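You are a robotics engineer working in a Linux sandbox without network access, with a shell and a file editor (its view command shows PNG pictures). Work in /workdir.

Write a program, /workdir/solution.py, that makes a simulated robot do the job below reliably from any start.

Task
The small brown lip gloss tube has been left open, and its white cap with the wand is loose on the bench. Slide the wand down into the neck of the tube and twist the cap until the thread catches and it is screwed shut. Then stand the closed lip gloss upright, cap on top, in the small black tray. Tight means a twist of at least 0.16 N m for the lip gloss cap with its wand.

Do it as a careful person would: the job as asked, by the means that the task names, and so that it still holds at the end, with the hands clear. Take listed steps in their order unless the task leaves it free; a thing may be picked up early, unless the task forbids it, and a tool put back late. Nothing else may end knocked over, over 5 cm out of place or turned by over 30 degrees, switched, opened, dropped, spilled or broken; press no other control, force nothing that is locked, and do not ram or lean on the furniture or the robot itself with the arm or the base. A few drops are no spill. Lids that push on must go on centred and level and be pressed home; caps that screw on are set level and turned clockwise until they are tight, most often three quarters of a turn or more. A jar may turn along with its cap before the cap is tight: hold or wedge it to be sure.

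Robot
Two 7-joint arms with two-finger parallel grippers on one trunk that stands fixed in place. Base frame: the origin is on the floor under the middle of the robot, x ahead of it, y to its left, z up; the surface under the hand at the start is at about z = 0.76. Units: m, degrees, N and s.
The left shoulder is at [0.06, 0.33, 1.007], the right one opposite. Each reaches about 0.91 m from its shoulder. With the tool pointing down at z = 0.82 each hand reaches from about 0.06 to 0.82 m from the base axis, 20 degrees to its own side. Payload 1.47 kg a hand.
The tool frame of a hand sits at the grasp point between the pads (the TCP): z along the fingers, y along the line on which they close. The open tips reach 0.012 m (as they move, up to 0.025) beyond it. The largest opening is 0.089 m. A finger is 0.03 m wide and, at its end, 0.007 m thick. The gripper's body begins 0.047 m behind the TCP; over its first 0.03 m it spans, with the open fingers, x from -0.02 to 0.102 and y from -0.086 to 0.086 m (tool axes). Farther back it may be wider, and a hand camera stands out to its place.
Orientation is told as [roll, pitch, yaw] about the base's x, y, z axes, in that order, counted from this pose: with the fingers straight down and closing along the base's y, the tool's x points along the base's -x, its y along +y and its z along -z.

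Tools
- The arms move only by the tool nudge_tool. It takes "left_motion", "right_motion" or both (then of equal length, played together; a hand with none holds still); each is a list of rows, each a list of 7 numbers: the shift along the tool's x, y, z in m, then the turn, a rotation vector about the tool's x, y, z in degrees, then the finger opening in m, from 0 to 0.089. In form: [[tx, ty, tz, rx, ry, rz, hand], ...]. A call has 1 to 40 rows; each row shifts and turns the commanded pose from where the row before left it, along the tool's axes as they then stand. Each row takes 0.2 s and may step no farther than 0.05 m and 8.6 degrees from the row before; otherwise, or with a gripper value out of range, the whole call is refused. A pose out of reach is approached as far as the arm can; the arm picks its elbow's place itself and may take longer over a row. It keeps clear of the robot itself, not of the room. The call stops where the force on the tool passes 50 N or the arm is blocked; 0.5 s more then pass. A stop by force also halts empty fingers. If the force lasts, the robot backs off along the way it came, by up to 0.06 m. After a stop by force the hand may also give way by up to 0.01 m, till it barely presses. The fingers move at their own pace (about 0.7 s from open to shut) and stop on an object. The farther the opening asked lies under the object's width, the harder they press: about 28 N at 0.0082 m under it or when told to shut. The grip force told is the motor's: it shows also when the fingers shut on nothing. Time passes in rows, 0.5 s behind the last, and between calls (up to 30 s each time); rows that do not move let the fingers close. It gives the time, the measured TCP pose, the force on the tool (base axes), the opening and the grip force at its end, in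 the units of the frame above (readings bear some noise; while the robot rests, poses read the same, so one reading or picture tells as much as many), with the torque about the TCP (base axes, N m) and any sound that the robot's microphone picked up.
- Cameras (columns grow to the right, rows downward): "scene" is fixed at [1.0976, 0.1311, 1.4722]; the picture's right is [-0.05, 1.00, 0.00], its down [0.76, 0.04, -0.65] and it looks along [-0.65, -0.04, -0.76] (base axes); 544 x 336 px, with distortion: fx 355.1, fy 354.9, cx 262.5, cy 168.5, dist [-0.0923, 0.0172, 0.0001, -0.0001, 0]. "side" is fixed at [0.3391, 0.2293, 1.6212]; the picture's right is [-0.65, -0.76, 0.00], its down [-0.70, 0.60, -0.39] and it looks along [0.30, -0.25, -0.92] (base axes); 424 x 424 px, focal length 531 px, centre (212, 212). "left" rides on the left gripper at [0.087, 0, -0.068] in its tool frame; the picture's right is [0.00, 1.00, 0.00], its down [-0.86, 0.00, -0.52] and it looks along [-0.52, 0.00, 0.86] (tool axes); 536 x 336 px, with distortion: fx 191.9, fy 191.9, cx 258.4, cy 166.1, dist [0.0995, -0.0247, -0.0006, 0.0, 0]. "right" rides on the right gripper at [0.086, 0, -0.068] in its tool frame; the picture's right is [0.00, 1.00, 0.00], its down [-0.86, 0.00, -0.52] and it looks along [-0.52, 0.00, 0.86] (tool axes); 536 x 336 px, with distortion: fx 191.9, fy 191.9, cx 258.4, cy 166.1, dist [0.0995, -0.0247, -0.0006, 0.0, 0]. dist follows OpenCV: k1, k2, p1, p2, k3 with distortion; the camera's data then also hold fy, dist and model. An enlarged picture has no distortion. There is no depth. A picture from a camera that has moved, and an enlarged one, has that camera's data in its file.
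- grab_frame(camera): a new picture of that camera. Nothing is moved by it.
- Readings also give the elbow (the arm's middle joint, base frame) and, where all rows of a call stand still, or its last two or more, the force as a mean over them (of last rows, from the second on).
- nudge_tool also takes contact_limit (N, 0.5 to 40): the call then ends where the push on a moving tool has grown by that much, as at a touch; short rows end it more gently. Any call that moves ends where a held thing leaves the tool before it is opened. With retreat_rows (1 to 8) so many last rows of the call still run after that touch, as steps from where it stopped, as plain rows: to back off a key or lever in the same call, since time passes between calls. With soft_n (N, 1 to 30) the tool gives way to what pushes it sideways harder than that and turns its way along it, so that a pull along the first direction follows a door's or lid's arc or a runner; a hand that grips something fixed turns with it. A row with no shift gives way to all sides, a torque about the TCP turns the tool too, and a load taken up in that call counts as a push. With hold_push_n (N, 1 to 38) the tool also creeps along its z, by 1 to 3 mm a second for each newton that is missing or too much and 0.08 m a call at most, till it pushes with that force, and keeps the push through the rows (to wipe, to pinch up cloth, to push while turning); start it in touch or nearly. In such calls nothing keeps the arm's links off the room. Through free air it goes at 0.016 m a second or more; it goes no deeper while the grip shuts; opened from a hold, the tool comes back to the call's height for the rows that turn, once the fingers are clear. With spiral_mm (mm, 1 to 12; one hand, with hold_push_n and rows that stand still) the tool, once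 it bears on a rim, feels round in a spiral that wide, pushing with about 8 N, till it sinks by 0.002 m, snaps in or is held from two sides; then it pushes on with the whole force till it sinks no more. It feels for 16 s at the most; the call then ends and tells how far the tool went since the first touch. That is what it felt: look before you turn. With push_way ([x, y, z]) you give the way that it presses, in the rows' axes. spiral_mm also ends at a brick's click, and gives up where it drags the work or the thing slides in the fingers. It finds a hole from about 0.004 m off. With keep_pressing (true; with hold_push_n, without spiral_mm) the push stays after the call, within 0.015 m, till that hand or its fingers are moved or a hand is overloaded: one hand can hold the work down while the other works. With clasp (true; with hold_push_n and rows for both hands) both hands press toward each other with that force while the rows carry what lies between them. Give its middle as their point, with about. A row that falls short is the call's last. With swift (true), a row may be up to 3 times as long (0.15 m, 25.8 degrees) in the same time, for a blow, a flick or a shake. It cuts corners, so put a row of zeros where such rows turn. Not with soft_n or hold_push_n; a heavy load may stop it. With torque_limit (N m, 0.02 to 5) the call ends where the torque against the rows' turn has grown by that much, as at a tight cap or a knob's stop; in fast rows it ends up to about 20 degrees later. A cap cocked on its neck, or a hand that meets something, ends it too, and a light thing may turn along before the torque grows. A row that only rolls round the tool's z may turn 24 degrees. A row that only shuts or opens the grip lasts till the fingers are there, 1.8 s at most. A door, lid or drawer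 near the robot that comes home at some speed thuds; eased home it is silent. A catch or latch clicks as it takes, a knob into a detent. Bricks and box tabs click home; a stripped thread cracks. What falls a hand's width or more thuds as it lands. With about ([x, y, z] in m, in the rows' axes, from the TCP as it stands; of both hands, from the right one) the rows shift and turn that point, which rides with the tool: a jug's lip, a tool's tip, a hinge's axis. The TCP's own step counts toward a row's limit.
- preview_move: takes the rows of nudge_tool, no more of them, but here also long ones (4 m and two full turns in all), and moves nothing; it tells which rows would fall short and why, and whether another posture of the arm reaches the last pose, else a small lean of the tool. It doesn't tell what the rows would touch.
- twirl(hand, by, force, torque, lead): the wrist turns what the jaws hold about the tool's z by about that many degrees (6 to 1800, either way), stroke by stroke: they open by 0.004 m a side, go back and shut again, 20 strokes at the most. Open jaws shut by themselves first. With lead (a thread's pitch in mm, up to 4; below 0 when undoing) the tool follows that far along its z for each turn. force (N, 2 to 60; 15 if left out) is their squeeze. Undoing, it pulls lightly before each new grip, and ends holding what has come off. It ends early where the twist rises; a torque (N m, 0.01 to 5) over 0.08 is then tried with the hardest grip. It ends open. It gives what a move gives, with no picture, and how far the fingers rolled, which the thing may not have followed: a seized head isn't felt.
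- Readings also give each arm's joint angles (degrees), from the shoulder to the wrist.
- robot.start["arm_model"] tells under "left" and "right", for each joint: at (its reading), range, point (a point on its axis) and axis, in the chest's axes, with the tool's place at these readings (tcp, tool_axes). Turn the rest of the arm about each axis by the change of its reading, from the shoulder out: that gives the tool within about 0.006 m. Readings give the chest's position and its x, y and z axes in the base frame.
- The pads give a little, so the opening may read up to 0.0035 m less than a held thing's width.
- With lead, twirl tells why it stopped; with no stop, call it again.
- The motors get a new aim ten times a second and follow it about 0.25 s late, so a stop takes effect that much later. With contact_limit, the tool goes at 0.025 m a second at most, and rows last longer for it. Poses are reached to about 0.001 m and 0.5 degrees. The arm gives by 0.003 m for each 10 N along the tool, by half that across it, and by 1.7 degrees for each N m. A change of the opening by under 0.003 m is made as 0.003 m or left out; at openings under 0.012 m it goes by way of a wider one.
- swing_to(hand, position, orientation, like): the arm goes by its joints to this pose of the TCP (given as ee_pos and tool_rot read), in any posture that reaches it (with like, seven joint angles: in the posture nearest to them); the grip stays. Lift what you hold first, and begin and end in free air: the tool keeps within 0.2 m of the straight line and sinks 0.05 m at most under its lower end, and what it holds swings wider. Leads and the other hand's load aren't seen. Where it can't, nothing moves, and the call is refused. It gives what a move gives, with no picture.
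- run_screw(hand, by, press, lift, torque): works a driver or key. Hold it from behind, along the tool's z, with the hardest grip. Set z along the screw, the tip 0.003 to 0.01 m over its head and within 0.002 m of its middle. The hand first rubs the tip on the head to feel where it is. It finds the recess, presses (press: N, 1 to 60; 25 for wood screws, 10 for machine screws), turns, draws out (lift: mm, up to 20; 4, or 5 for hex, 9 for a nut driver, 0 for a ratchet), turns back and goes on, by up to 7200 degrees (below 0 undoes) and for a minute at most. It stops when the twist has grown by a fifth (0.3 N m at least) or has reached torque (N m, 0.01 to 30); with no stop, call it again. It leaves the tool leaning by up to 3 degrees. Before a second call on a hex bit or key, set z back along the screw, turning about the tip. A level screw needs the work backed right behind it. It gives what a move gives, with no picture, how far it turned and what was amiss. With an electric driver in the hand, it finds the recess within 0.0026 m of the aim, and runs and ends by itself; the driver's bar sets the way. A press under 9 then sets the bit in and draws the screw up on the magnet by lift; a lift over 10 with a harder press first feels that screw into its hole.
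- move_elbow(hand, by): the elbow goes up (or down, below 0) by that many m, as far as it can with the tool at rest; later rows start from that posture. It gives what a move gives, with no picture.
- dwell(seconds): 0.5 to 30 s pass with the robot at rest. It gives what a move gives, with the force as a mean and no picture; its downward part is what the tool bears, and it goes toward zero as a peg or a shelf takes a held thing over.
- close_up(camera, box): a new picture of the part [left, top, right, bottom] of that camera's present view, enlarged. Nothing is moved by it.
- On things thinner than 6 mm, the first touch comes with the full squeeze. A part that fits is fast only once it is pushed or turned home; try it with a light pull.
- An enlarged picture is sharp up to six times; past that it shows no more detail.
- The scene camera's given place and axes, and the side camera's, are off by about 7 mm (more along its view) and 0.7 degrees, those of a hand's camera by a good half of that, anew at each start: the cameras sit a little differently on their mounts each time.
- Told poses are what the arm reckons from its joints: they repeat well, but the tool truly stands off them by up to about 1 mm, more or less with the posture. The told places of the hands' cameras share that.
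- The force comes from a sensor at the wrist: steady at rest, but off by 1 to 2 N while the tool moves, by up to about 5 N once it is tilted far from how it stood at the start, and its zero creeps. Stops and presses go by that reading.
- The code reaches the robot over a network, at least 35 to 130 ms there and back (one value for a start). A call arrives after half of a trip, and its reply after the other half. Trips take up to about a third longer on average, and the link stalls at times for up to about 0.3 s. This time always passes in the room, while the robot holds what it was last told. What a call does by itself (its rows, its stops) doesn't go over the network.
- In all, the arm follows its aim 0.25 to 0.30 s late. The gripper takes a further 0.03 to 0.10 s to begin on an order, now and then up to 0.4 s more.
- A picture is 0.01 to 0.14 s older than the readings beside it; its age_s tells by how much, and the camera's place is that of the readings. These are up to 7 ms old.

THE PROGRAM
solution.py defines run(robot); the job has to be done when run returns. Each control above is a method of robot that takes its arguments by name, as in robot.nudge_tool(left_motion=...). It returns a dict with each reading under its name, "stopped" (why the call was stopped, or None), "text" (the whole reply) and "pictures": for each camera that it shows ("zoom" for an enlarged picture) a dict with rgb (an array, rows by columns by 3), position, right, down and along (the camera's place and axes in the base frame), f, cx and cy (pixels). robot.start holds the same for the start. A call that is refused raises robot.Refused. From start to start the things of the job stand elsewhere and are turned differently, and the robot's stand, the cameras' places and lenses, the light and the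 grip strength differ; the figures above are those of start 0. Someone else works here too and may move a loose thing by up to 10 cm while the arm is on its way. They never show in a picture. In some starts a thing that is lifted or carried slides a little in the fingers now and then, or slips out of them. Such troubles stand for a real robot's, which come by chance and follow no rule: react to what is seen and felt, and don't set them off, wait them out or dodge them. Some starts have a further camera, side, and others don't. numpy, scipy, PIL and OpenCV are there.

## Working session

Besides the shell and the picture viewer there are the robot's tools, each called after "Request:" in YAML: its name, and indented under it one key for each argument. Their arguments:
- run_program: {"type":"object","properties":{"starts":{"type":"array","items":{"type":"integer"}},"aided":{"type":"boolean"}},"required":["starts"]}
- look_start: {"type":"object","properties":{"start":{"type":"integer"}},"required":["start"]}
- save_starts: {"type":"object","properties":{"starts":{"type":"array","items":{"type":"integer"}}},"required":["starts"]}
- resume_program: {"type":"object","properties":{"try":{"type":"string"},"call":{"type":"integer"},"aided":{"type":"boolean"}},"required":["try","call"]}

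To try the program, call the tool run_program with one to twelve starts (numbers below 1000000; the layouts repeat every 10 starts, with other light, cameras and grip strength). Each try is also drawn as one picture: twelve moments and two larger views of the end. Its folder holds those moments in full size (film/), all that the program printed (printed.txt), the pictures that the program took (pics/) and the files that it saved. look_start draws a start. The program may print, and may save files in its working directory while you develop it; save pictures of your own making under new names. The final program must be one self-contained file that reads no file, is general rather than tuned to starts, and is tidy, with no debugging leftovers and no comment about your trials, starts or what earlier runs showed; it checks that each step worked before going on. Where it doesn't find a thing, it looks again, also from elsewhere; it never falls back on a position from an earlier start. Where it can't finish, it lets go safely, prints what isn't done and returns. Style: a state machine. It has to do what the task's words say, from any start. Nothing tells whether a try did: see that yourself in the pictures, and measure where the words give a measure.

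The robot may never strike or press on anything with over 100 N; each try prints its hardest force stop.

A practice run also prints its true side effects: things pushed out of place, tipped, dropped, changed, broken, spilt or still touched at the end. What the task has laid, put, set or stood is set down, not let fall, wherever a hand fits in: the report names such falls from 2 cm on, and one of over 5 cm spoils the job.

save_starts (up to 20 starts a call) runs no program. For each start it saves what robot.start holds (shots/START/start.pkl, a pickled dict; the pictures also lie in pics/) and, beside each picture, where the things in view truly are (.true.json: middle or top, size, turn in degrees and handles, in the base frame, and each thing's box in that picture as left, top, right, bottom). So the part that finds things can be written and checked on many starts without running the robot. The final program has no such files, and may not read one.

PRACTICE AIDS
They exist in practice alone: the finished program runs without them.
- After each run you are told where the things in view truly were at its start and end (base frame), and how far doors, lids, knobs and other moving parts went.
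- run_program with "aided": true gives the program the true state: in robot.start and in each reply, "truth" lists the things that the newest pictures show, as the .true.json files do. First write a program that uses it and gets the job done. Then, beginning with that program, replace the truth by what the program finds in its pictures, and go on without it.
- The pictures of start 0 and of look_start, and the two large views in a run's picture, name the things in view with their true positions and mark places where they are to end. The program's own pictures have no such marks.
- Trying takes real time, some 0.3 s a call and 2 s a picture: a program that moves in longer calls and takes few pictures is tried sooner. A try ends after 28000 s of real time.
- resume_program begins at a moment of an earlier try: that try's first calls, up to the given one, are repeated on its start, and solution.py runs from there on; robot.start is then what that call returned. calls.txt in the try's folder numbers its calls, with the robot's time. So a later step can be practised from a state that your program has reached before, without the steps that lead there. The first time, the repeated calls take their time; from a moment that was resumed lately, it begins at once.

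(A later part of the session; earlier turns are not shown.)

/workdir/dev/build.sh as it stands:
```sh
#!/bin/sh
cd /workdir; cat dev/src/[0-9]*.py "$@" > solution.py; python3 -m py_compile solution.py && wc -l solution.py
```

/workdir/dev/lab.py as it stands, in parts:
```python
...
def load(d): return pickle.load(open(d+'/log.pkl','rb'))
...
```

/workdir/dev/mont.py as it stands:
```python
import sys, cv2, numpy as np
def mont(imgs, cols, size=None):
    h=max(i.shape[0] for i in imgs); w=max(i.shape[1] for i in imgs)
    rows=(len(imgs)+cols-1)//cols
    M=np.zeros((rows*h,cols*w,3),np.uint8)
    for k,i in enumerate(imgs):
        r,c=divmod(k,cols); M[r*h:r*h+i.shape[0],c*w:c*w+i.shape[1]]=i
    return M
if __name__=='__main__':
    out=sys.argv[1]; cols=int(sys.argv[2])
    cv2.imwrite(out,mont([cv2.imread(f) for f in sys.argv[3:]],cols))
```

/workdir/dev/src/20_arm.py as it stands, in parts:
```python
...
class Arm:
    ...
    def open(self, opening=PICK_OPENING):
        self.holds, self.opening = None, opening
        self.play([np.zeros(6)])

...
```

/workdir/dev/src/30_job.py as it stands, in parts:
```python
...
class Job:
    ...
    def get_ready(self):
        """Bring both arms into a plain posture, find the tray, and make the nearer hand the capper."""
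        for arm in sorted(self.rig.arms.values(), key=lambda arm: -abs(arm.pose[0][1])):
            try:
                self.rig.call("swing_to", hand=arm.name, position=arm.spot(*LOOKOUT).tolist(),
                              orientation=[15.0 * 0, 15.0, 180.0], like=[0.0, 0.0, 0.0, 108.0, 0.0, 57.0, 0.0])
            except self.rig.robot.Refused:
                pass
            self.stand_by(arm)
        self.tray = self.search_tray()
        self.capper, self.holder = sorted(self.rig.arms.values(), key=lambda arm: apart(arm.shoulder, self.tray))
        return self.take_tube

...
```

```bash
cd /workdir && sed -i 's/orientation=\[15.0 \* 0, 15.0, 180.0\]/orientation=[0.0, 15.0, 180.0]/' dev/src/30_job.py && dev/build.sh dev/hook.py && cat dev/lab.py dev/dump.py
```

```text
977 solution.py
import sys,pickle,glob,cv2,numpy as np
sys.path.insert(0,'dev')
from mont import mont
np.set_printoptions(precision=2,suppress=True,linewidth=200)
for f in sorted(glob.glob('dev/src/[0-2]*.py')): exec(open(f).read(),globals())
TUBE_N='lip gloss'; CAP_N='lip gloss cap with its wand'; TRAY_N='black make-up tray'
def load(d): return pickle.load(open(d+'/log.pkl','rb'))
def pose_of(e,cam=None):
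    cam=cam or e['cam']; r=e['read']
    return np.array(r[cam+'_ee_pos']),Rotation.from_euler('xyz',r[cam+'_tool_rot'],degrees=True).as_matrix()@TOOL_DOWN
def bgr(v): return np.ascontiguousarray(np.clip(v.rgb,0,255).astype(np.uint8)[...,::-1])
def draw(v,edges,im=None):
    im=bgr(v) if im is None else im
    for ed in edges:
        o,f=nearest_edge(v,ed,0.0015)
        for p,q,s,ok in zip(ed.pixels,ed.normals,ed.seen,f&(np.abs(o)<max(0.0008,1.5/ed.scale))):
            if s: cv2.line(im,tuple(p.round().astype(int)),tuple((p+q*4).round().astype(int)),(0,255,0) if ok else (0,0,255))
    return im
import sys,pickle,cv2,glob,numpy as np
sys.path.insert(0,'dev')
from mont import mont
# dump.py 'runs/018*' tag index-list cols scale
ims=[]
for d in sorted(glob.glob(sys.argv[1])):
    log=pickle.load(open(d+'/log.pkl','rb'))
    es=[(i,e) for i,e in enumerate(log) if any(p in e['tag'] for p in sys.argv[2].split(','))]
    if sys.argv[3]!='all': es=[es[int(k)] for k in sys.argv[3].split(',') if -len(es)<=int(k)<len(es)]
    for i,e in es:
        im=np.ascontiguousarray(np.array(e['pic']['rgb'],np.uint8)[...,::-1])
        s=float(sys.argv[5]) if len(sys.argv)>5 else 1
        im=cv2.resize(im,None,fx=s,fy=s,interpolation=cv2.INTER_AREA)
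        cv2.putText(im,f"{d[-7:]} {i} {e['tag']} {e['cam']}",(4,14),0,0.45,(0,0,255),1)
        ims.append(im)
cv2.imwrite('dev/m.png',mont(ims,int(sys.argv[4])))
```

Request:
run_program:
  starts: [24,21]
  aided: true

```text
start 24: the program ran to its end; ended at 195 s after 183 calls; force stops 0; side effects: none; picture: runs/019_start24/film.png
truly, at the start (base frame, m): lip gloss middle [0.49, 0.07, 0.767], turned -90.0 degrees; black make-up tray top [0.711, -0.216, 0.763], turned 123.0 degrees; make-up tray middle [0.711, -0.216, 0.772], turned 123.0 degrees; lip gloss cap with its wand middle [0.509, -0.05, 0.767], turned -90.0 degrees; eye pencil middle [0.819, -0.068, 0.835], turned -89.0 degrees; lip crayon middle [0.844, -0.067, 0.827], turned -91.0 degrees; blusher brush middle [0.864, -0.071, 0.833], turned -89.0 degrees; liner brush middle [0.895, -0.084, 0.847], turned -89.0 degrees; slim lipstick cap middle [0.836, 0.007, 0.828], turned 170.0 degrees; lipstick cap middle [0.837, 0.031, 0.816], turned 172.0 degrees; lipstick cap middle [0.838, 0.056, 0.806], turned 174.0 degrees; rubber mallet middle [0.78, -0.485, 0.789], turned 2.0 degrees
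truly, at the end (base frame, m): lip gloss middle [0.713, -0.217, 0.794], turned -6.0 degrees; black make-up tray top [0.711, -0.216, 0.763], turned 123.0 degrees; lip gloss cap with its wand middle [0.713, -0.217, 0.807], turned 106.0 degrees; make-up tray middle [0.711, -0.216, 0.772], turned 123.0 degrees; eye pencil middle [0.819, -0.068, 0.835], turned -89.0 degrees; lip crayon middle [0.844, -0.067, 0.827], turned -91.0 degrees; blusher brush middle [0.864, -0.071, 0.833], turned -89.0 degrees; liner brush middle [0.895, -0.084, 0.847], turned -89.0 degrees; slim lipstick cap middle [0.836, 0.007, 0.828], turned 170.0 degrees; slim lipstick middle [0.836, 0.007, 0.8], turned 170.0 degrees; lipstick cap middle [0.837, 0.031, 0.816], turned 172.0 degrees; lipstick cap middle [0.863, 0.027, 0.814], turned 176.0 degrees; eyebrow brush middle [0.956, -0.083, 0.825], turned -95.0 degrees; rubber mallet middle [0.78, -0.485, 0.789], turned 2.0 degrees; lipstick cap middle [0.838, 0.056, 0.806], turned 174.0 degrees; mini mascara cap with its wand middle [0.887, 0.024, 0.796], turned 172.0 degrees
truly, parts that move: compact lid turns from 0 (shut) to 130 (open) degrees: -0 at the start, -0 to -0 on the way, -0 at the end
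[0s pic0] get_ready l[19, -3, 8, 108, 0, 75, -154] r[107, -27, -88, 110, -28, 74, -152]
[10s pic21] take_tube l[4, 0, -4, 108, 0, 57, 0] r[13, 0, -13, 108, 0, 57, 0]
[43s pic27] take_wand l[26, 37, -29, 140, 2, -82, 17] r[13, 0, -13, 108, 0, 57, 0]
[63s pic44] size_up l[26, 37, -29, 140, 2, -82, 17] r[26, 12, 8, 114, -2, 54, -144]
   fit size_up d [0.91 0.63 1.7 ] lean 0.2 [1. 1. 1.]
   fit size_up d [ 0.24 -0.2   0.47] lean 0.4 [1. 1. 1.]
[77s pic46] insert_wand l[35, 46, -21, 124, -34, -89, 19] r[24, 31, -15, 147, -38, -93, 7]
   tip-mouth [ 1.66 -0.25 19.51] lean 0.6 1.0
   tip-mouth [-0.21 -0.7  11.68] lean 0.8 1.4
   tip-mouth [0.29 0.06 7.87] lean 1.0 0.3
[93s pic52] screw_shut l[35, 46, -21, 124, -34, -89, 19] r[27, 29, -14, 140, -35, -84, 12]
    top rim 54.5 [([0.57, 0.0, 0.951], 36.0, 0), ([0.57, 0.0, 0.967], 138.0, 0)]
   twirl None 270.0 3 [ 570.4    0.9 1012.9] [0.3 0.1 0.2] [ 32.9  27.5   0.4  72.4  -0.8  80.2 100.5]
   twirl the twist at the wrist rose to the torque asked for 87.0 3 [ 569.4    0.3 1011.8] [0.  0.1 0.1] [ 20.9  28.2  17.2  72.8  -8.   80.4 -13.3]
    screwed rim 50.7 [([0.569, 0.001, 0.951], 17.0, 0), ([0.569, 0.001, 0.964], 129.0, 0)]
   grip 27.9 27.9 [-0.3  0.3  0. ] [-0.02  0.01  0.01]
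   twist [-0.23, -0.2, -0.18, -0.16, -0.09, -0.12, -0.1, -0.09, -0.13, -0.17] [-0.1  0.   0.2]
    tested rim 50.9 [([0.569, 0.001, 0.951], 17.0, 0), ([0.569, 0.001, 0.964], 129.0, 0)]
    screwed2 rim 50.7 [([0.569, 0.001, 0.951], 17.0, 0), ([0.57, 0.001, 0.964], 129.0, 0)]
[159s pic60] take_over l[35, 46, -21, 124, -33, -88, 19] r[25, 30, 13, 62, -6, 89, 15]
[169s pic60] set_down l[28, 41, -19, 136, -41, -95, 12] r[18, 4, 14, 129, -9, 1, 8]
   fit sight_gloss d [-5.27 -0.88 -0.68] lean 9.9 [0.44]
   fit sight_gloss d [ 7.58  1.27 -0.62] lean 10.3 [0.81]
   fit sight_gloss d [ 0.31  0.06 -0.56] lean 1.4 [0.72]
[190s pic76] check_result l[30, 25, -26, 141, -54, -76, 20] r[11, 15, -2, 135, -1, -16, 1]
   fit check_result d [ 0.67  0.46 -0.53] lean 0.9 [1. 1.]
The lip gloss is screwed shut and stands in the tray.

start 21: the program ran to its end; ended at 189 s after 170 calls; force stops 0; side effects: none; picture: runs/019_start21/film.png
truly, at the start (base frame, m): lip gloss middle [0.54, 0.07, 0.767], turned -90.0 degrees; black make-up tray top [0.681, 0.108, 0.763], turned 149.0 degrees; lip gloss cap with its wand middle [0.559, -0.05, 0.767], turned -90.0 degrees; make-up tray middle [0.681, 0.108, 0.772], turned 149.0 degrees
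truly, at the end (base frame, m): lip gloss middle [0.683, 0.11, 0.794], turned 140.0 degrees; black make-up tray top [0.681, 0.108, 0.763], turned 149.0 degrees; lip gloss cap with its wand middle [0.683, 0.11, 0.807], turned 48.0 degrees; make-up tray middle [0.681, 0.108, 0.772], turned 149.0 degrees; lipstick cap middle [0.888, 0.056, 0.806], turned 174.0 degrees; lipstick cap middle [0.887, 0.031, 0.816], turned 172.0 degrees; slim lipstick cap middle [0.886, 0.007, 0.828], turned 170.0 degrees; lipstick cap middle [0.912, 0.052, 0.808], turned 169.0 degrees; lipstick cap middle [0.913, 0.027, 0.814], turned 176.0 degrees; eye pencil middle [0.869, -0.068, 0.835], turned -89.0 degrees; blue lip balm cap middle [0.943, 0.049, 0.804], turned 172.0 degrees; lip crayon middle [0.894, -0.067, 0.827], turned -91.0 degrees; mini mascara cap with its wand middle [0.937, 0.024, 0.796], turned 172.0 degrees; blusher brush middle [0.914, -0.071, 0.833], turned -89.0 degrees; concealer stick cap middle [0.972, 0.025, 0.835], turned 172.0 degrees; concealer stick middle [0.972, 0.025, 0.804], turned 172.0 degrees
[0s pic0] get_ready l[72, -31, -52, 122, -25, 80, -151] r[62, -11, -33, 120, -6, 69, -148]
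[10s pic12] take_tube l[9, 0, -9, 108, 0, 57, 0] r[24, 0, -24, 108, 0, 57, 0]
[41s pic18] take_wand l[9, 0, -9, 108, 0, 57, 0] r[-5, 33, 5, 140, -1, -83, -3]
[61s pic35] size_up l[24, 31, 18, 88, -10, 63, -134] r[-5, 33, 5, 140, -1, -83, -3]
   fit size_up d [ 1.22 -0.84  0.52] lean 0.0 [1. 1. 1.]
   fit size_up d [-1.92 -1.7  -2.46] lean 0.4 [1.   1.   0.81]
[75s pic37] insert_wand l[14, 30, -4, 148, -39, -90, 2] r[6, 44, 12, 127, -41, -77, 0]
   tip-mouth [-0.4  -3.23 22.58] lean 0.6 0.7
   tip-mouth [ 0.92  0.32 13.14] lean 0.7 0.2
   tip-mouth [-0.71  0.04  8.13] lean 1.0 0.4
   tip-mouth [0.27 0.08 4.92] lean 1.2 0.4
[90s pic45] screw_shut l[18, 28, -4, 142, -36, -82, 7] r[6, 44, 12, 127, -41, -77, 0]
    top rim 54.7 [([0.569, 0.0, 0.949], 144.0, 0), ([0.569, 0.0, 0.965], 40.0, 0)]
   twirl None 270.0 3 [ 569.     0.2 1011.7] [-0.3 -0.5 -0.7] [ 20.8  27.6  17.   73.7  -7.7  79.6 -75.5]
   twirl the twist at the wrist rose to the torque asked for 60.0 3 [ 568.8   -0.3 1011.5] [-0.2 -0.3 -0.2] [  15.    28.7   25.2   73.7  -11.4   79.9 -121.7]
    screwed rim 51.7 [([0.569, 0.0, 0.95], 127.0, 0), ([0.569, 0.0, 0.962], 37.0, 0)]
   grip 28.1 27.9 [0.2 0.3 0.1] [-0.05  0.02  0.  ]
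   twist [-0.2, -0.2, -0.18, -0.15, -0.14, -0.1, -0.09, -0.08, -0.09, -0.11] [ 0.  -0.5  0. ]
    tested rim 51.9 [([0.569, 0.0, 0.95], 126.0, 0), ([0.569, 0.0, 0.962], 35.0, 0)]
    screwed2 rim 51.7 [([0.569, 0.0, 0.95], 126.0, 0), ([0.569, 0.0, 0.962], 35.0, 0)]
[151s pic53] take_over l[14, 32, 30, 62, -15, 90, -150] r[6, 43, 12, 127, -42, -77, 1]
[165s pic53] set_down l[26, 4, 7, 130, 0, 1, -1] r[1, 39, 8, 138, -47, -84, -1]
   fit sight_gloss d [-0.98  0.4   1.74] lean 1.5 [0.78]
   fit sight_gloss d [-1.17  0.42 -0.46] lean 1.3 [0.78]
   fit sight_gloss d [-0.63  0.24  0.53] lean 1.9 [0.69]
[187s pic69] check_result l[13, 15, 8, 136, 5, -17, -6] r[3, 19, 8, 150, -38, -68, 5]
   fit check_result d [ 1.15 -0.99 -1.51] lean 0.8 [0.94 0.93]
The lip gloss is screwed shut and stands in the tray.
```

View /workdir/runs/019_start24/film.png

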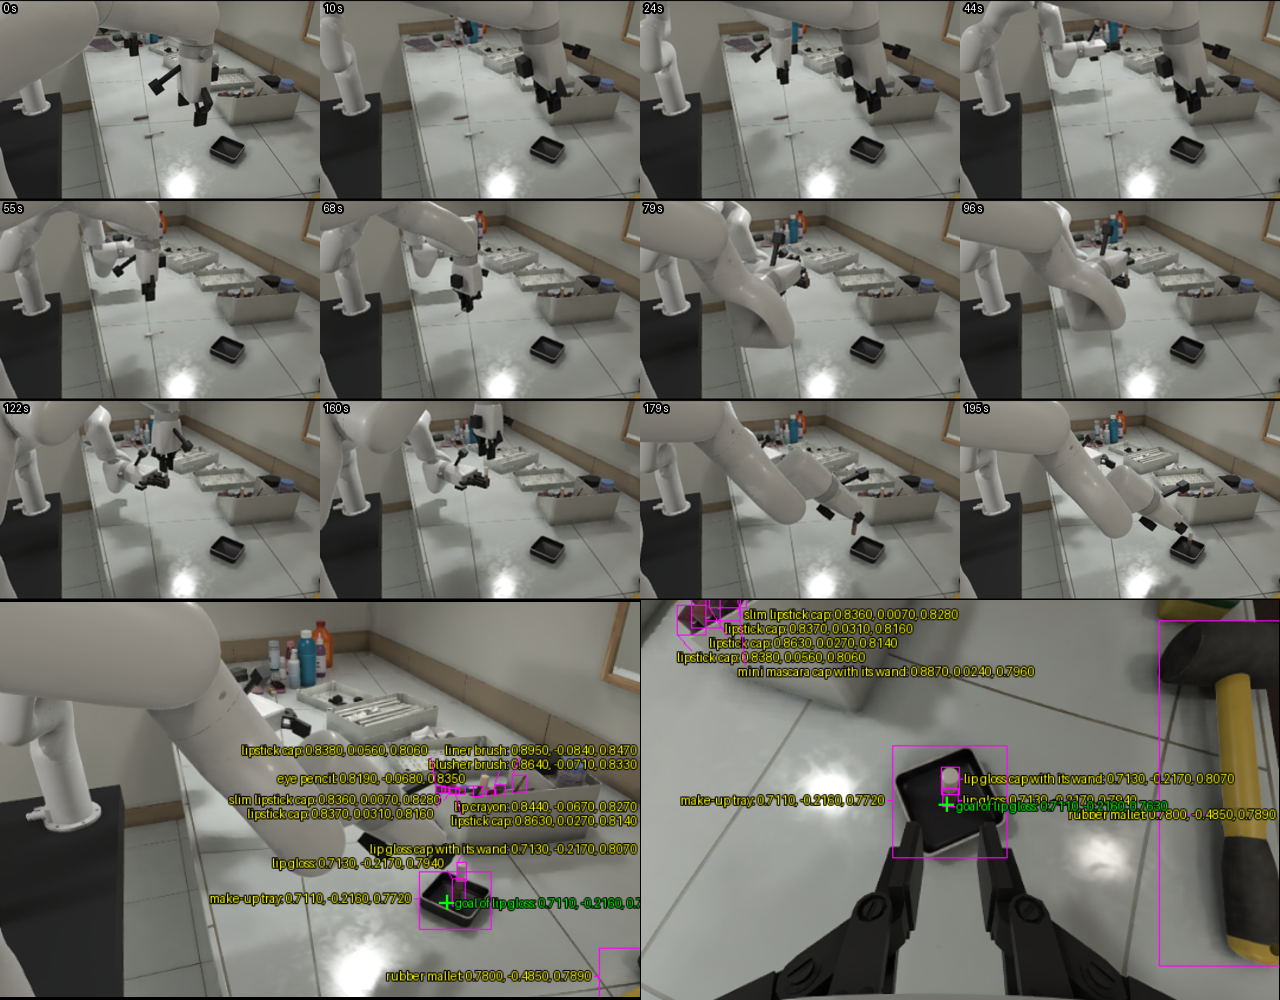

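```bash
cd /workdir && ls runs/019_start24 && python3 dev/dump.py 'runs/019_start24' screw_shut,sight_gloss,check_result all 3 0.9 && cat runs/019_start24/calls.txt | sed -n 90,183p | cut -c1-160
```

```text
calls.txt
film
film.png
log.pkl
pics
printed.txt
solution.py
90 93.8 s nudge_tool
91 95.1 s nudge_tool
92 96.0 s nudge_tool
93 97.2 s nudge_tool
94 100.7 s nudge_tool
95 101.5 s nudge_tool
96 103.0 s nudge_tool
97 103.2 s close_up
98 103.3 s close_up
99 104.4 s nudge_tool
100 121.9 s twirl
101 143.7 s twirl
102 143.9 s close_up
103 144.0 s close_up
104 144.9 s nudge_tool
105 146.1 s dwell
106 147.3 s nudge_tool
107 148.2 s nudge_tool
108 149.1 s nudge_tool
109 149.9 s nudge_tool
110 150.8 s nudge_tool
111 151.7 s nudge_tool
112 152.6 s nudge_tool
113 153.4 s nudge_tool
114 154.3 s nudge_tool
115 155.1 s nudge_tool
116 156.0 s nudge_tool
117 156.1 s close_up
118 156.3 s close_up
119 157.4 s nudge_tool
120 158.6 s nudge_tool
121 158.8 s close_up
122 158.9 s close_up
123 160.0 s nudge_tool
124 161.1 s nudge_tool
125 163.3 s nudge_tool
126 164.2 s nudge_tool
127 165.4 s nudge_tool
128 166.8 s nudge_tool
129 168.1 s nudge_tool
130 169.4 s nudge_tool
131 172.1 s nudge_tool
132 173.0 s nudge_tool
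133 173.8 s nudge_tool
134 175.1 s nudge_tool
135 176.3 s nudge_tool
136 177.4 s nudge_tool
137 177.5 s close_up
138 177.8 s close_up
139 178.0 s close_up
140 178.2 s close_up
141 178.4 s close_up
142 178.6 s close_up
143 178.8 s close_up
144 179.0 s close_up
145 179.2 s close_up
146 179.4 s close_up
147 179.7 s close_up
148 179.9 s close_up
149 180.1 s close_up
150 180.3 s close_up
151 182.0 s nudge_tool
152 182.1 s close_up
153 183.2 s nudge_tool
154 185.1 s nudge_tool
155 187.4 s nudge_tool
156 187.6 s close_up
157 188.7 s nudge_tool
158 190.3 s nudge_tool
159 190.4 s close_up
160 190.6 s close_up
161 190.9 s close_up
162 191.1 s close_up
163 191.3 s close_up
164 191.5 s close_up
165 191.7 s close_up
166 191.9 s close_up
167 192.2 s close_up
168 192.3 s close_up
169 192.5 s close_up
170 192.7 s close_up
171 193.0 s close_up
172 193.2 s close_up
173 193.4 s close_up
174 193.6 s close_up
175 193.8 s close_up
176 194.0 s close_up
177 194.2 s close_up
178 194.4 s close_up
179 194.6 s close_up
180 194.8 s close_up
181 195.0 s close_up
182 195.2 s close_up
183 195.4 s close_up
```

View /workdir/dev/m.png

```text
read_image /workdir/dev/m.png failed: ret.returncode=1, ret.stderr=b'convert: the picture is 1470x4584 pixels; each side may be at most 4096\n'
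```

```bash
cd /workdir && python3 - <<'E'
import pickle
for d in ('runs/019_start24','runs/019_start21'):
    log=pickle.load(open(d+'/log.pkl','rb'))
    print([(i,e['tag'],e['cam']) for i,e in enumerate(log)])
E
python3 dev/dump.py 'runs/019_start24' screw_shut,sight_gloss,check_result:check all 3 0.9
```

```text
[(0, 'get_ready:search', 'left'), (1, 'get_ready:search', 'left'), (2, 'get_ready:search', 'left'), (3, 'get_ready:search', 'left'), (4, 'get_ready:search', 'left'), (5, 'get_ready:search', 'left'), (6, 'get_ready:search', 'left'), (7, 'get_ready:search', 'left'), (8, 'get_ready:search', 'left'), (9, 'get_ready:search', 'left'), (10, 'get_ready:search', 'right'), (11, 'get_ready:search', 'scene'), (12, 'get_ready:search', 'scene'), (13, 'get_ready:search', 'scene'), (14, 'get_ready:search', 'scene'), (15, 'get_ready:search', 'scene'), (16, 'get_ready:search', 'scene'), (17, 'get_ready:search', 'scene'), (18, 'get_ready:search', 'scene'), (19, 'get_ready:search', 'scene'), (20, 'get_ready:search', 'scene'), (21, 'take_tube:search', 'left'), (22, 'take_tube:search', 'right'), (23, 'take_tube:pick', 'left'), (24, 'take_tube:calibrate', 'left'), (25, 'take_tube:pick', 'left'), (26, 'take_tube:pick', 'left'), (27, 'take_wand:search', 'left'), (28, 'take_wand:search', 'left'), (29, 'take_wand:search', 'left'), (30, 'take_wand:search', 'left'), (31, 'take_wand:search', 'left'), (32, 'take_wand:search', 'left'), (33, 'take_wand:search', 'left'), (34, 'take_wand:search', 'left'), (35, 'take_wand:search', 'left'), (36, 'take_wand:search', 'left'), (37, 'take_wand:search', 'right'), (38, 'take_wand:search', 'scene'), (39, 'take_wand:search', 'scene'), (40, 'take_wand:pick', 'right'), (41, 'take_wand:calibrate', 'right'), (42, 'take_wand:pick', 'right'), (43, 'take_wand:pick',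 'right'), (44, 'size_up:size_up', 'left'), (45, 'size_up:size_up', 'right'), (46, 'insert_wand:sight_tip_and_mouth', 'left'), (47, 'insert_wand:sight_tip_and_mouth', 'right'), (48, 'insert_wand:sight_tip_and_mouth', 'left'), (49, 'insert_wand:sight_tip_and_mouth', 'right'), (50, 'insert_wand:sight_tip_and_mouth', 'left'), (51, 'insert_wand:sight_tip_and_mouth', 'right'), (52, 'screw_shut:peek', 'left'), (53, 'screw_shut:peek', 'right'), (54, 'screw_shut:peek', 'left'), (55, 'screw_shut:peek', 'right'), (56, 'screw_shut:peek', 'left'), (57, 'screw_shut:peek', 'right'), (58, 'screw_shut:peek', 'left'), (59, 'screw_shut:peek', 'right'), (60, 'set_down:search', 'left'), (61, 'set_down:search', 'right'), (62, 'set_down:search', 'right'), (63, 'set_down:search', 'right'), (64, 'set_down:search', 'right'), (65, 'set_down:search', 'right'), (66, 'set_down:search', 'right'), (67, 'set_down:search', 'right'), (68, 'set_down:search', 'right'), (69, 'set_down:search', 'right'), (70, 'set_down:search', 'right'), (71, 'set_down:search', 'right'), (72, 'set_down:search', 'scene'), (73, 'set_down:sight_gloss', 'left'), (74, 'set_down:sight_gloss', 'left'), (75, 'set_down:sight_gloss', 'left'), (76, 'check_result:check_result', 'left'), (77, 'check_result:search', 'left'), (78, 'check_result:search', 'left'), (79, 'check_result:search', 'left'), (80, 'check_result:search', 'left'), (81, 'check_result:search', 'left'), (82, 'check_result:search', 'left'), (83, 'check_result:search', 'left'), (84, 'check_result:search', 'left'), (85, 'check_result:search', 'left'), (86, 'check_result:search', 'left'), (87, 'check_result:search', 'left'), (88, 'check_result:search', 'right'), (89, 'check_result:search', 'right'), (90, 'check_result:search', 'right'), (91, 'check_result:search', 'right'), (92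, 'check_result:search', 'right'), (93, 'check_result:search', 'right'), (94, 'check_result:search', 'right'), (95, 'check_result:search', 'right'), (96, 'check_result:search', 'right'), (97, 'check_result:search', 'right'), (98, 'check_result:search', 'right'), (99, 'check_result:search', 'scene'), (100, 'check_result:search', 'side')]
[(0, 'get_ready:search', 'left'), (1, 'get_ready:search', 'right'), (2, 'get_ready:search', 'right'), (3, 'get_ready:search', 'right'), (4, 'get_ready:search', 'right'), (5, 'get_ready:search', 'right'), (6, 'get_ready:search', 'right'), (7, 'get_ready:search', 'right'), (8, 'get_ready:search', 'right'), (9, 'get_ready:search', 'right'), (10, 'get_ready:search', 'right'), (11, 'get_ready:search', 'scene'), (12, 'take_tube:search', 'left'), (13, 'take_tube:search', 'right'), (14, 'take_tube:pick', 'right'), (15, 'take_tube:calibrate', 'right'), (16, 'take_tube:pick', 'right'), (17, 'take_tube:pick', 'right'), (18, 'take_wand:search', 'left'), (19, 'take_wand:search', 'right'), (20, 'take_wand:search', 'right'), (21, 'take_wand:search', 'right'), (22, 'take_wand:search', 'right'), (23, 'take_wand:search', 'right'), (24, 'take_wand:search', 'right'), (25, 'take_wand:search', 'right'), (26, 'take_wand:search', 'right'), (27, 'take_wand:search', 'right'), (28, 'take_wand:search', 'right'), (29, 'take_wand:search', 'scene'), (30, 'take_wand:search', 'scene'), (31, 'take_wand:pick', 'left'), (32, 'take_wand:calibrate', 'left'), (33, 'take_wand:pick', 'left'), (34, 'take_wand:pick', 'left'), (35, 'size_up:size_up', 'right'), (36, 'size_up:size_up', 'left'), (37, 'insert_wand:sight_tip_and_mouth', 'right'), (38, 'insert_wand:sight_tip_and_mouth', 'left'), (39, 'insert_wand:sight_tip_and_mouth', 'right'), (40, 'insert_wand:sight_tip_and_mouth', 'left'),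 (41, 'insert_wand:sight_tip_and_mouth', 'right'), (42, 'insert_wand:sight_tip_and_mouth', 'left'), (43, 'insert_wand:sight_tip_and_mouth', 'right'), (44, 'insert_wand:sight_tip_and_mouth', 'left'), (45, 'screw_shut:peek', 'right'), (46, 'screw_shut:peek', 'left'), (47, 'screw_shut:peek', 'right'), (48, 'screw_shut:peek', 'left'), (49, 'screw_shut:peek', 'right'), (50, 'screw_shut:peek', 'left'), (51, 'screw_shut:peek', 'right'), (52, 'screw_shut:peek', 'left'), (53, 'set_down:search', 'left'), (54, 'set_down:search', 'left'), (55, 'set_down:search', 'left'), (56, 'set_down:search', 'left'), (57, 'set_down:search', 'left'), (58, 'set_down:search', 'left'), (59, 'set_down:search', 'left'), (60, 'set_down:search', 'left'), (61, 'set_down:search', 'left'), (62, 'set_down:search', 'left'), (63, 'set_down:search', 'left'), (64, 'set_down:search', 'right'), (65, 'set_down:search', 'scene'), (66, 'set_down:sight_gloss', 'right'), (67, 'set_down:sight_gloss', 'right'), (68, 'set_down:sight_gloss', 'right'), (69, 'check_result:check_result', 'right'), (70, 'check_result:search', 'left'), (71, 'check_result:search', 'left'), (72, 'check_result:search', 'left'), (73, 'check_result:search', 'left'), (74, 'check_result:search', 'left'), (75, 'check_result:search', 'left'), (76, 'check_result:search', 'left'), (77, 'check_result:search', 'left'), (78, 'check_result:search', 'left'), (79, 'check_result:search', 'left'), (80, 'check_result:search', 'left'), (81, 'check_result:search', 'right'), (82, 'check_result:search', 'scene')]
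```

View /workdir/dev/m.png

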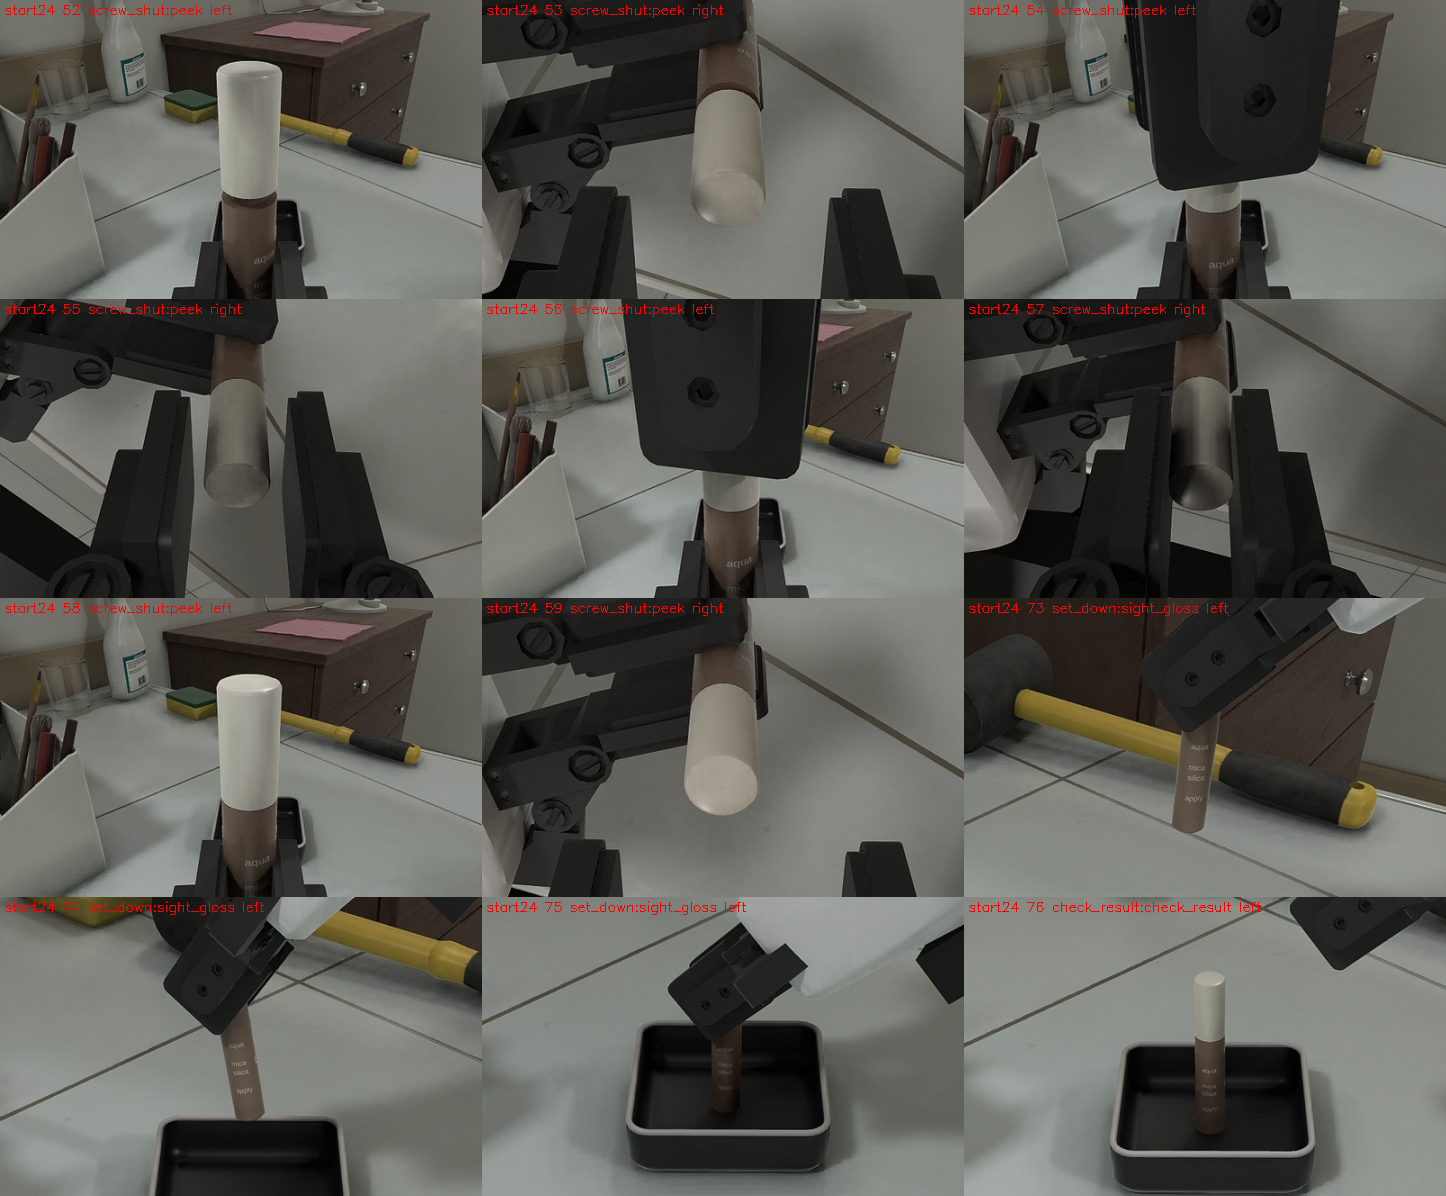

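Request:
run_program:
  starts: [20,3,22]
  aided: true

```text
start 20: the program ran to its end; ended at 206 s after 179 calls; force stops 0; side effects: none; picture: runs/020_start20/film.png
truly, at the start (base frame, m): lip gloss middle [0.59, 0.12, 0.767], turned -90.0 degrees; black make-up tray top [0.779, 0.133, 0.763], turned -101.0 degrees; lip gloss cap with its wand middle [0.609, 0.0, 0.767], turned -90.0 degrees; make-up tray middle [0.779, 0.133, 0.772], turned -101.0 degrees
truly, at the end (base frame, m): lip gloss middle [0.774, 0.129, 0.794], turned 141.0 degrees; black make-up tray top [0.779, 0.133, 0.763], turned -101.0 degrees; lip gloss cap with its wand middle [0.774, 0.129, 0.807], turned 47.0 degrees; make-up tray middle [0.779, 0.133, 0.772], turned -101.0 degrees; lipstick cap middle [0.938, 0.106, 0.806], turned 174.0 degrees; lipstick cap middle [0.937, 0.081, 0.816], turned 172.0 degrees; slim lipstick cap middle [0.936, 0.057, 0.828], turned 170.0 degrees; lipstick cap middle [0.962, 0.102, 0.808], turned 169.0 degrees; eye pencil middle [0.919, -0.018, 0.835], turned -89.0 degrees; lipstick cap middle [0.963, 0.077, 0.814], turned 176.0 degrees; lip crayon middle [0.944, -0.017, 0.827], turned -91.0 degrees; mini mascara cap with its wand middle [0.987, 0.074, 0.796], turned 172.0 degrees; blue lip balm cap middle [0.993, 0.099, 0.804], turned 172.0 degrees; blusher brush middle [0.964, -0.021, 0.833], turned -89.0 degrees; concealer stick cap middle [1.022, 0.075, 0.835], turned 172.0 degrees; concealer stick middle [1.022, 0.075, 0.804], turned 172.0 degrees
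[0s pic0] get_ready l[76, -27, -63, 128, -26, 67, -153] r[47, -9, -18, 115, -3, 73, -150]
[10s pic22] take_tube l[12, 0, -12, 108, 0, 57, 0] r[13, 0, -13, 108, 0, 57, 0]
[43s pic28] take_wand l[12, 0, -12, 108, 0, 57, 0] r[14, 34, -16, 140, 1, -83, 9]
[64s pic45] size_up l[21, 33, 15, 83, -9, 64, -143] r[14, 34, -16, 140, 1, -83, 9]
   fit size_up d [ 0.12 -0.08  1.57] lean 0.2 [1. 1. 1.]
   fit size_up d [ 0.77  0.63 -0.38] lean 0.2 [1.   0.68 1.  ]
[78s pic47] insert_wand l[-4, 31, 14, 149, -42, -84, -4] r[24, 44, -8, 125, -37, -84, 12]
   tip-mouth [ 0.82  0.31 19.9 ] lean 0.4 1.1
   tip-mouth [-0.28 -0.28 11.42] lean 0.4 0.1
   tip-mouth [0.97 0.93 7.73] lean 0.5 0.9
   tip-mouth [-0.73  0.33  4.78] lean 0.4 0.7
   tip-mouth [0.03 0.29 6.11] lean 0.5 0.4
[96s pic57] screw_shut l[-1, 29, 17, 142, -37, -77, 0] r[24, 44, -8, 125, -37, -84, 12]
    top rim 54.3 [([0.57, 0.0, 0.952], 145.0, 0), ([0.57, 0.0, 0.967], 37.0, 0)]
   twirl None 270.0 3 [ 570.3    0.1 1011.7] [-0.3  0.1 -0.1] [ 32.6  27.6   0.4  72.4  -0.1  80.3 -80.3]
   twirl it turns too hard, or the strokes slip, at about 0.18 N m 220.0 3 [ 570.7    0.1 1011.3] [-0.2  0.1  0. ] [  20.8   28.    17.2   73.2   -8.3   79.8 -134.7]
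    screwed rim 51.7 [([0.57, 0.0, 0.952], 123.0, 0), ([0.57, 0.0, 0.964], 30.0, 0)]
   grip 21.8 21.6 [ 0.  -0.1  0. ] [0.   0.   0.01]
   twist [-0.15, -0.13, -0.12, -0.1, -0.08, -0.07, -0.08, -0.1, -0.13, -0.15] [-0.2 -0.4 -0.2]
    tested rim 51.9 [([0.57, 0.0, 0.952], 123.0, 0), ([0.571, 0.0, 0.964], 29.0, 0)]
    screwed2 rim 51.9 [([0.57, 0.0, 0.952], 123.0, 0), ([0.57, 0.0, 0.964], 30.0, 0)]
[169s pic65] take_over l[19, 30, 22, 63, -11, 89, -164] r[24, 44, -8, 125, -37, -84, 12]
[184s pic65] set_down l[33, 4, 0, 130, 3, 2, -3] r[21, 40, -12, 136, -43, -92, 8]
   fit sight_gloss d [-0.31  0.08 -1.91] lean 0.9 [0.81]
   fit sight_gloss d [-0.35  0.1  -1.22] lean 0.5 [0.81]
   fit sight_gloss d [-0.81  0.23 -0.06] lean 0.4 [0.78]
[203s pic81] check_result l[16, 26, 1, 117, 10, -8, -9] r[29, 17, -11, 153, -22, -70, 7]
   fit check_result d [ 0.28 -0.34  0.06] lean 0.4 [1.   0.89]
The lip gloss is screwed shut and stands in the tray.

start 3: the program ran to its end; ended at 817 s after 1249 calls; force stops 0; side effects: none; picture: runs/020_start3/film.png
truly, at the start (base frame, m): lip gloss middle [0.49, 0.02, 0.767], turned -90.0 degrees; black make-up tray top [0.597, -0.216, 0.763], turned -71.0 degrees; make-up tray middle [0.597, -0.216, 0.772], turned -71.0 degrees; lip gloss cap with its wand middle [0.509, -0.1, 0.767], turned -90.0 degrees; eye pencil middle [0.819, -0.118, 0.835], turned -89.0 degrees; lipstick cap middle [0.838, 0.006, 0.806], turned 174.0 degrees; lipstick cap middle [0.837, -0.019, 0.816], turned 172.0 degrees; slim lipstick cap middle [0.836, -0.043, 0.828], turned 170.0 degrees; lipstick cap middle [0.862, 0.003, 0.808], turned 169.0 degrees; blusher brush middle [0.864, -0.121, 0.833], turned -89.0 degrees; lipstick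 cap middle [0.863, -0.023, 0.814], turned 176.0 degrees; liner brush middle [0.895, -0.134, 0.847], turned -89.0 degrees; blue lip balm cap middle [0.893, -0.001, 0.804], turned 172.0 degrees; mini mascara cap with its wand middle [0.887, -0.026, 0.796], turned 172.0 degrees
truly, at the end (base frame, m): lip gloss middle [0.629, 0.297, 0.79], turned 117.0 degrees; black make-up tray top [0.597, -0.216, 0.763], turned -71.0 degrees; make-up tray middle [0.597, -0.216, 0.772], turned -71.0 degrees; lip gloss cap with its wand middle [0.51, -0.169, 0.767], turned 161.0 degrees; side hook middle [0.824, 0.475, 0.815], turned 108.0 degrees; eye pencil middle [0.819, -0.118, 0.835], turned -89.0 degrees; side hook middle [0.851, 0.482, 0.815], turned 108.0 degrees; side hook middle [0.897, 0.5, 0.811], turned -75.0 degrees; plastic tube middle [0.915, 0.486, 0.813], turned 106.0 degrees; rubber mallet middle [0.78, -0.535, 0.789], turned 2.0 degrees; plastic tube middle [0.894, 0.535, 0.813], turned -75.0 degrees; plastic tube middle [0.906, 0.506, 0.802], turned 107.0 degrees; plastic tube middle [0.897, 0.529, 0.802], turned 106.0 degrees; side hook middle [0.91, 0.52, 0.816], turned -168.0 degrees; plastic tube middle [0.904, 0.518, 0.802], turned -76.0 degrees; shelf tray middle [0.929, 0.495, 0.811], turned 16.0 degrees
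truly, parts that move: compact lid turns from 0 (shut) to 130 (open) degrees: -0 at the start, -0 to -0 on the way, -0 at the end
 the right hand
[99s pic47] take_stock l[33, 39, -33, 141, -6, -88, 21] r[26, 32, -21, 148, -27, -94, 10]
[106s pic47] take_tube l[33, 39, -33, 141, -6, -88, 21] r[-21, 0, 21, 108, 0, 57, 0]
take_tube: the tube was not found
[200s pic169] take_stock l[-16, 0, 16, 108, 0, 57, 0] r[-23, 0, 22, 108, 0, 57, 0]
[204s pic169] take_tube l[-16, 0, 16, 108, 0, 57, 0] r[-22, 0, 23, 108, 0, 57, 0]
take_tube: the tube is no longer where it was seen
[240s pic213] take_stock l[-8, 21, 14, 93, -5, 66, 83] r[-24, 0, 24, 108, 0, 57, 0]
[243s pic213] take_tube l[-8, 21, 14, 93, -5, 66, 83] r[-24, 0, 24, 108, 0, 57, 0]
take_tube: the tube was not found
[334s pic335] take_stock l[-20, 0, 20, 108, 0, 57, 0] r[-26, 0, 26, 108, 0, 57, 0]
[336s pic335] take_tube l[-20, 0, 20, 108, 0, 57, 0] r[-26, 0, 26, 108, 0, 57, 0]
take_tube: the tube is no longer where it was seen
[373s pic379] take_stock l[-13, 22, 20, 93, -8, 67, 84] r[-26, 0, 27, 108, 0, 58, 0]
[376s pic379] take_tube l[-13, 22, 20, 93, -8, 67, 84] r[-26, 0, 27, 108, 0, 58, 0]
take_tube: the tube was not found
[466s pic501] take_stock l[-27, 0, 27, 108, 0, 58, 0] r[-30, 0, 30, 108, 0, 57, 0]
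[469s pic501] take_tube l[-27, 0, 27, 108, 0, 58, 0] r[-30, 0, 30, 108, 0, 57, 0]
take_tube: the tube is no longer where it was seen
[505s pic545] take_stock l[-16, 22, 24, 92, -10, 68, 85] r[-31, 0, 31, 108, 0, 57, 0]
[507s pic545] take_tube l[-16, 22, 24, 93, -10, 67, 85] r[-31, 0, 31, 108, 0, 57, 0]
take_tube: the tube was not found
[602s pic667] take_stock l[-31, 0, 31, 108, 0, 57, 0] r[-35, 0, 35, 108, 0, 57, 0]
[605s pic667] take_tube l[-31, 0, 31, 108, 0, 57, 0] r[-35, 0, 35, 108, 0, 57, 0]
take_tube: the tube is no longer where it was seen
[640s pic711] take_stock l[-20, 23, 29, 93, -12, 68, 87] r[-36, 0, 36, 108, 0, 57, 0]
[643s pic711] take_tube l[-20, 23, 29, 93, -12, 68, 87] r[-36, 0, 36, 108, 0, 57, 0]
take_tube: the tube was not found
[735s pic833] take_stock l[-38, 0, 38, 108, 0, 57, 0] r[-41, 0, 41, 108, 0, 57, 0]
[738s pic833] take_tube l[-38, 0, 38, 108, 0, 57, 0] r[-41, 0, 41, 108, 0, 57, 0]
take_tube: the tube is no longer where it was seen
[774s pic877] take_stock l[-25, 25, 35, 92, -14, 68, 88] r[-42, 0, 42, 108, 0, 58, 0]
[777s pic877] take_tube l[-25, 25, 35, 92, -14, 68, 88] r[-42, 0, 42, 108, 0, 58, 0]
take_tube: the tube is no longer where it was seen
[813s pic921] give_up l[-26, 25, 37, 92, -15, 68, 89] r[-42, 0, 42, 108, 0, 57, 0]
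Not done: the lip gloss is not screwed shut and does not stand in the tray.

start 22: the program ran to its end; ended at 266 s after 187 calls; force stops 0; side effects: none; picture: runs/020_start22/film.png
truly, at the start (base frame, m): lip gloss middle [0.59, 0.12, 0.767], turned -90.0 degrees; black make-up tray top [0.73, 0.092, 0.763], turned 177.0 degrees; lip gloss cap with its wand middle [0.609, 0.0, 0.767], turned -90.0 degrees
truly, at the end (base frame, m): lip gloss middle [0.733, 0.093, 0.794], turned 141.0 degrees; black make-up tray top [0.73, 0.092, 0.763], turned 177.0 degrees; lip gloss cap with its wand middle [0.732, 0.093, 0.815], turned 62.0 degrees; make-up tray middle [0.73, 0.092, 0.772], turned 177.0 degrees; slim lipstick cap middle [0.936, 0.057, 0.828], turned 170.0 degrees; lipstick cap middle [0.937, 0.081, 0.816], turned 172.0 degrees; lipstick cap middle [0.938, 0.106, 0.806], turned 174.0 degrees; eye pencil middle [0.919, -0.018, 0.835], turned -89.0 degrees; lipstick cap middle [0.962, 0.102, 0.808], turned 169.0 degrees; lipstick cap middle [0.963, 0.077, 0.814], turned 176.0 degrees; lip crayon middle [0.944, -0.017, 0.827], turned -91.0 degrees; blusher brush middle [0.964, -0.021, 0.833], turned -89.0 degrees; blue lip balm cap middle [0.993, 0.099, 0.804], turned 172.0 degrees; concealer stick cap middle [1.022, 0.075, 0.835], turned 172.0 degrees; liner brush middle [0.995, -0.034, 0.847], turned -89.0 degrees; concealer stick middle [1.022, 0.075, 0.804], turned 172.0 degrees
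[0s pic0] get_ready l[36, -26, -16, 126, -7, 79, -157] r[83, -17, -50, 113, -13, 78, -142]
[10s pic12] take_tube l[11, 0, -11, 108, 0, 57, 0] r[12, 0, -12, 108, 0, 57, 0]
take_tube: the tube is no longer where it was seen
[27s pic18] take_stock l[11, 0, -11, 108, 0, 57, 0] r[32, 63, 16, 52, -15, 67, -134]
[30s pic18] take_tube l[11, 0, -11, 108, 0, 57, 0] r[32, 63, 16, 52, -15, 67, -134]
[66s pic24] take_wand l[11, 0, -11, 108, 0, 57, 0] r[15, 34, -17, 140, 2, -82, 9]
[86s pic41] size_up l[21, 33, 15, 83, -9, 65, -143] r[15, 34, -17, 140, 2, -82, 9]
   fit size_up d [ 0.72 -0.54 -1.03] lean 0.1 [1. 1. 1.]
   fit size_up d [-1.72 -1.46 -0.68] lean 1.2 [1. 1. 1.]
[100s pic43] insert_wand l[0, 30, 10, 149, -42, -86, -3] r[25, 43, -9, 125, -37, -84, 12]
   tip-mouth [ 0.08 -1.15 21.97] lean 1.1 0.3
   tip-mouth [ 0.25  0.68 12.16] lean 0.8 0.7
   tip-mouth [0.11 0.18 7.27] lean 0.7 0.3
[114s pic49] screw_shut l[3, 28, 13, 142, -36, -78, 1] r[25, 43, -9, 125, -37, -84, 12]
    top rim 59.9 [([0.569, -0.001, 0.949], 128.0, 1), ([0.569, 0.0, 0.97], 69.0, 3)]
   twirl None 270.0 3 [ 569.3   -0.3 1012.2] [ 0.   0.4 -0.1] [ 33.   27.2   0.   73.   -0.2  79.9 -79.9]
   twirl None 270.0 3 [ 569.2   -0.4 1011.5] [0.1 0.3 0. ] [35.3 27.3 -3.5 73.1  2.  79.9  8.5]
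   twirl None 270.0 3 [ 568.9   -1.  1011.1] [0.1 0.3 0.1] [ 23.2  28.   14.   72.8  -6.7  80.3 -76.4]
   twirl None 270.0 3 [ 569.5   -1.7 1011.4] [0.1 0.2 0.6] [  11.9   30.5   30.9   72.3  -15.3   81.4 -161.9]
    screwed rim 58.7 [([0.569, -0.001, 0.949], 128.0, 1), ([0.568, 0.0, 0.97], 79.0, 4)]
   grip 28.2 27.8 [0.1 0.  0.1] [0.   0.02 0.01]
   twist [-0.01, -0.01, -0.02, -0.01, -0.01, -0.02, -0.01, -0.01, -0.01, 0.0] [-0.4  0.3  0.3]
    tested rim 61.1 [([0.569, -0.001, 0.949], 127.0, 1), ([0.569, 0.0, 0.971], 49.0, 4)]
    screwed2 rim 59.7 [([0.569, -0.001, 0.949], 127.0, 1), ([0.569, 0.0, 0.97], 50.0, 3)]
[231s pic57] take_over l[20, 31, 20, 62, -10, 89, 165] r[25, 43, -9, 125, -37, -84, 12]
[246s pic57] set_down l[-20, 8, 50, 128, -33, 3, 26] r[22, 40, -12, 137, -42, -92, 9]
   fit sight_gloss d [ 1.26 -0.44  2.55] lean 0.5 [0.78]
   fit sight_gloss d [-0.03  0.   -1.18] lean 0.6 [0.81]
   fit sight_gloss d [-0.63  0.24  1.13] lean 0.7 [0.78]
[264s pic73] check_result l[14, 24, -4, 116, -63, -8, 58] r[30, 17, -12, 153, -22, -70, 7]
   fit check_result d [-0.21  0.26 -1.33] lean 1.9 [0.85 0.64]
The lip gloss is screwed shut and stands in the tray.
```

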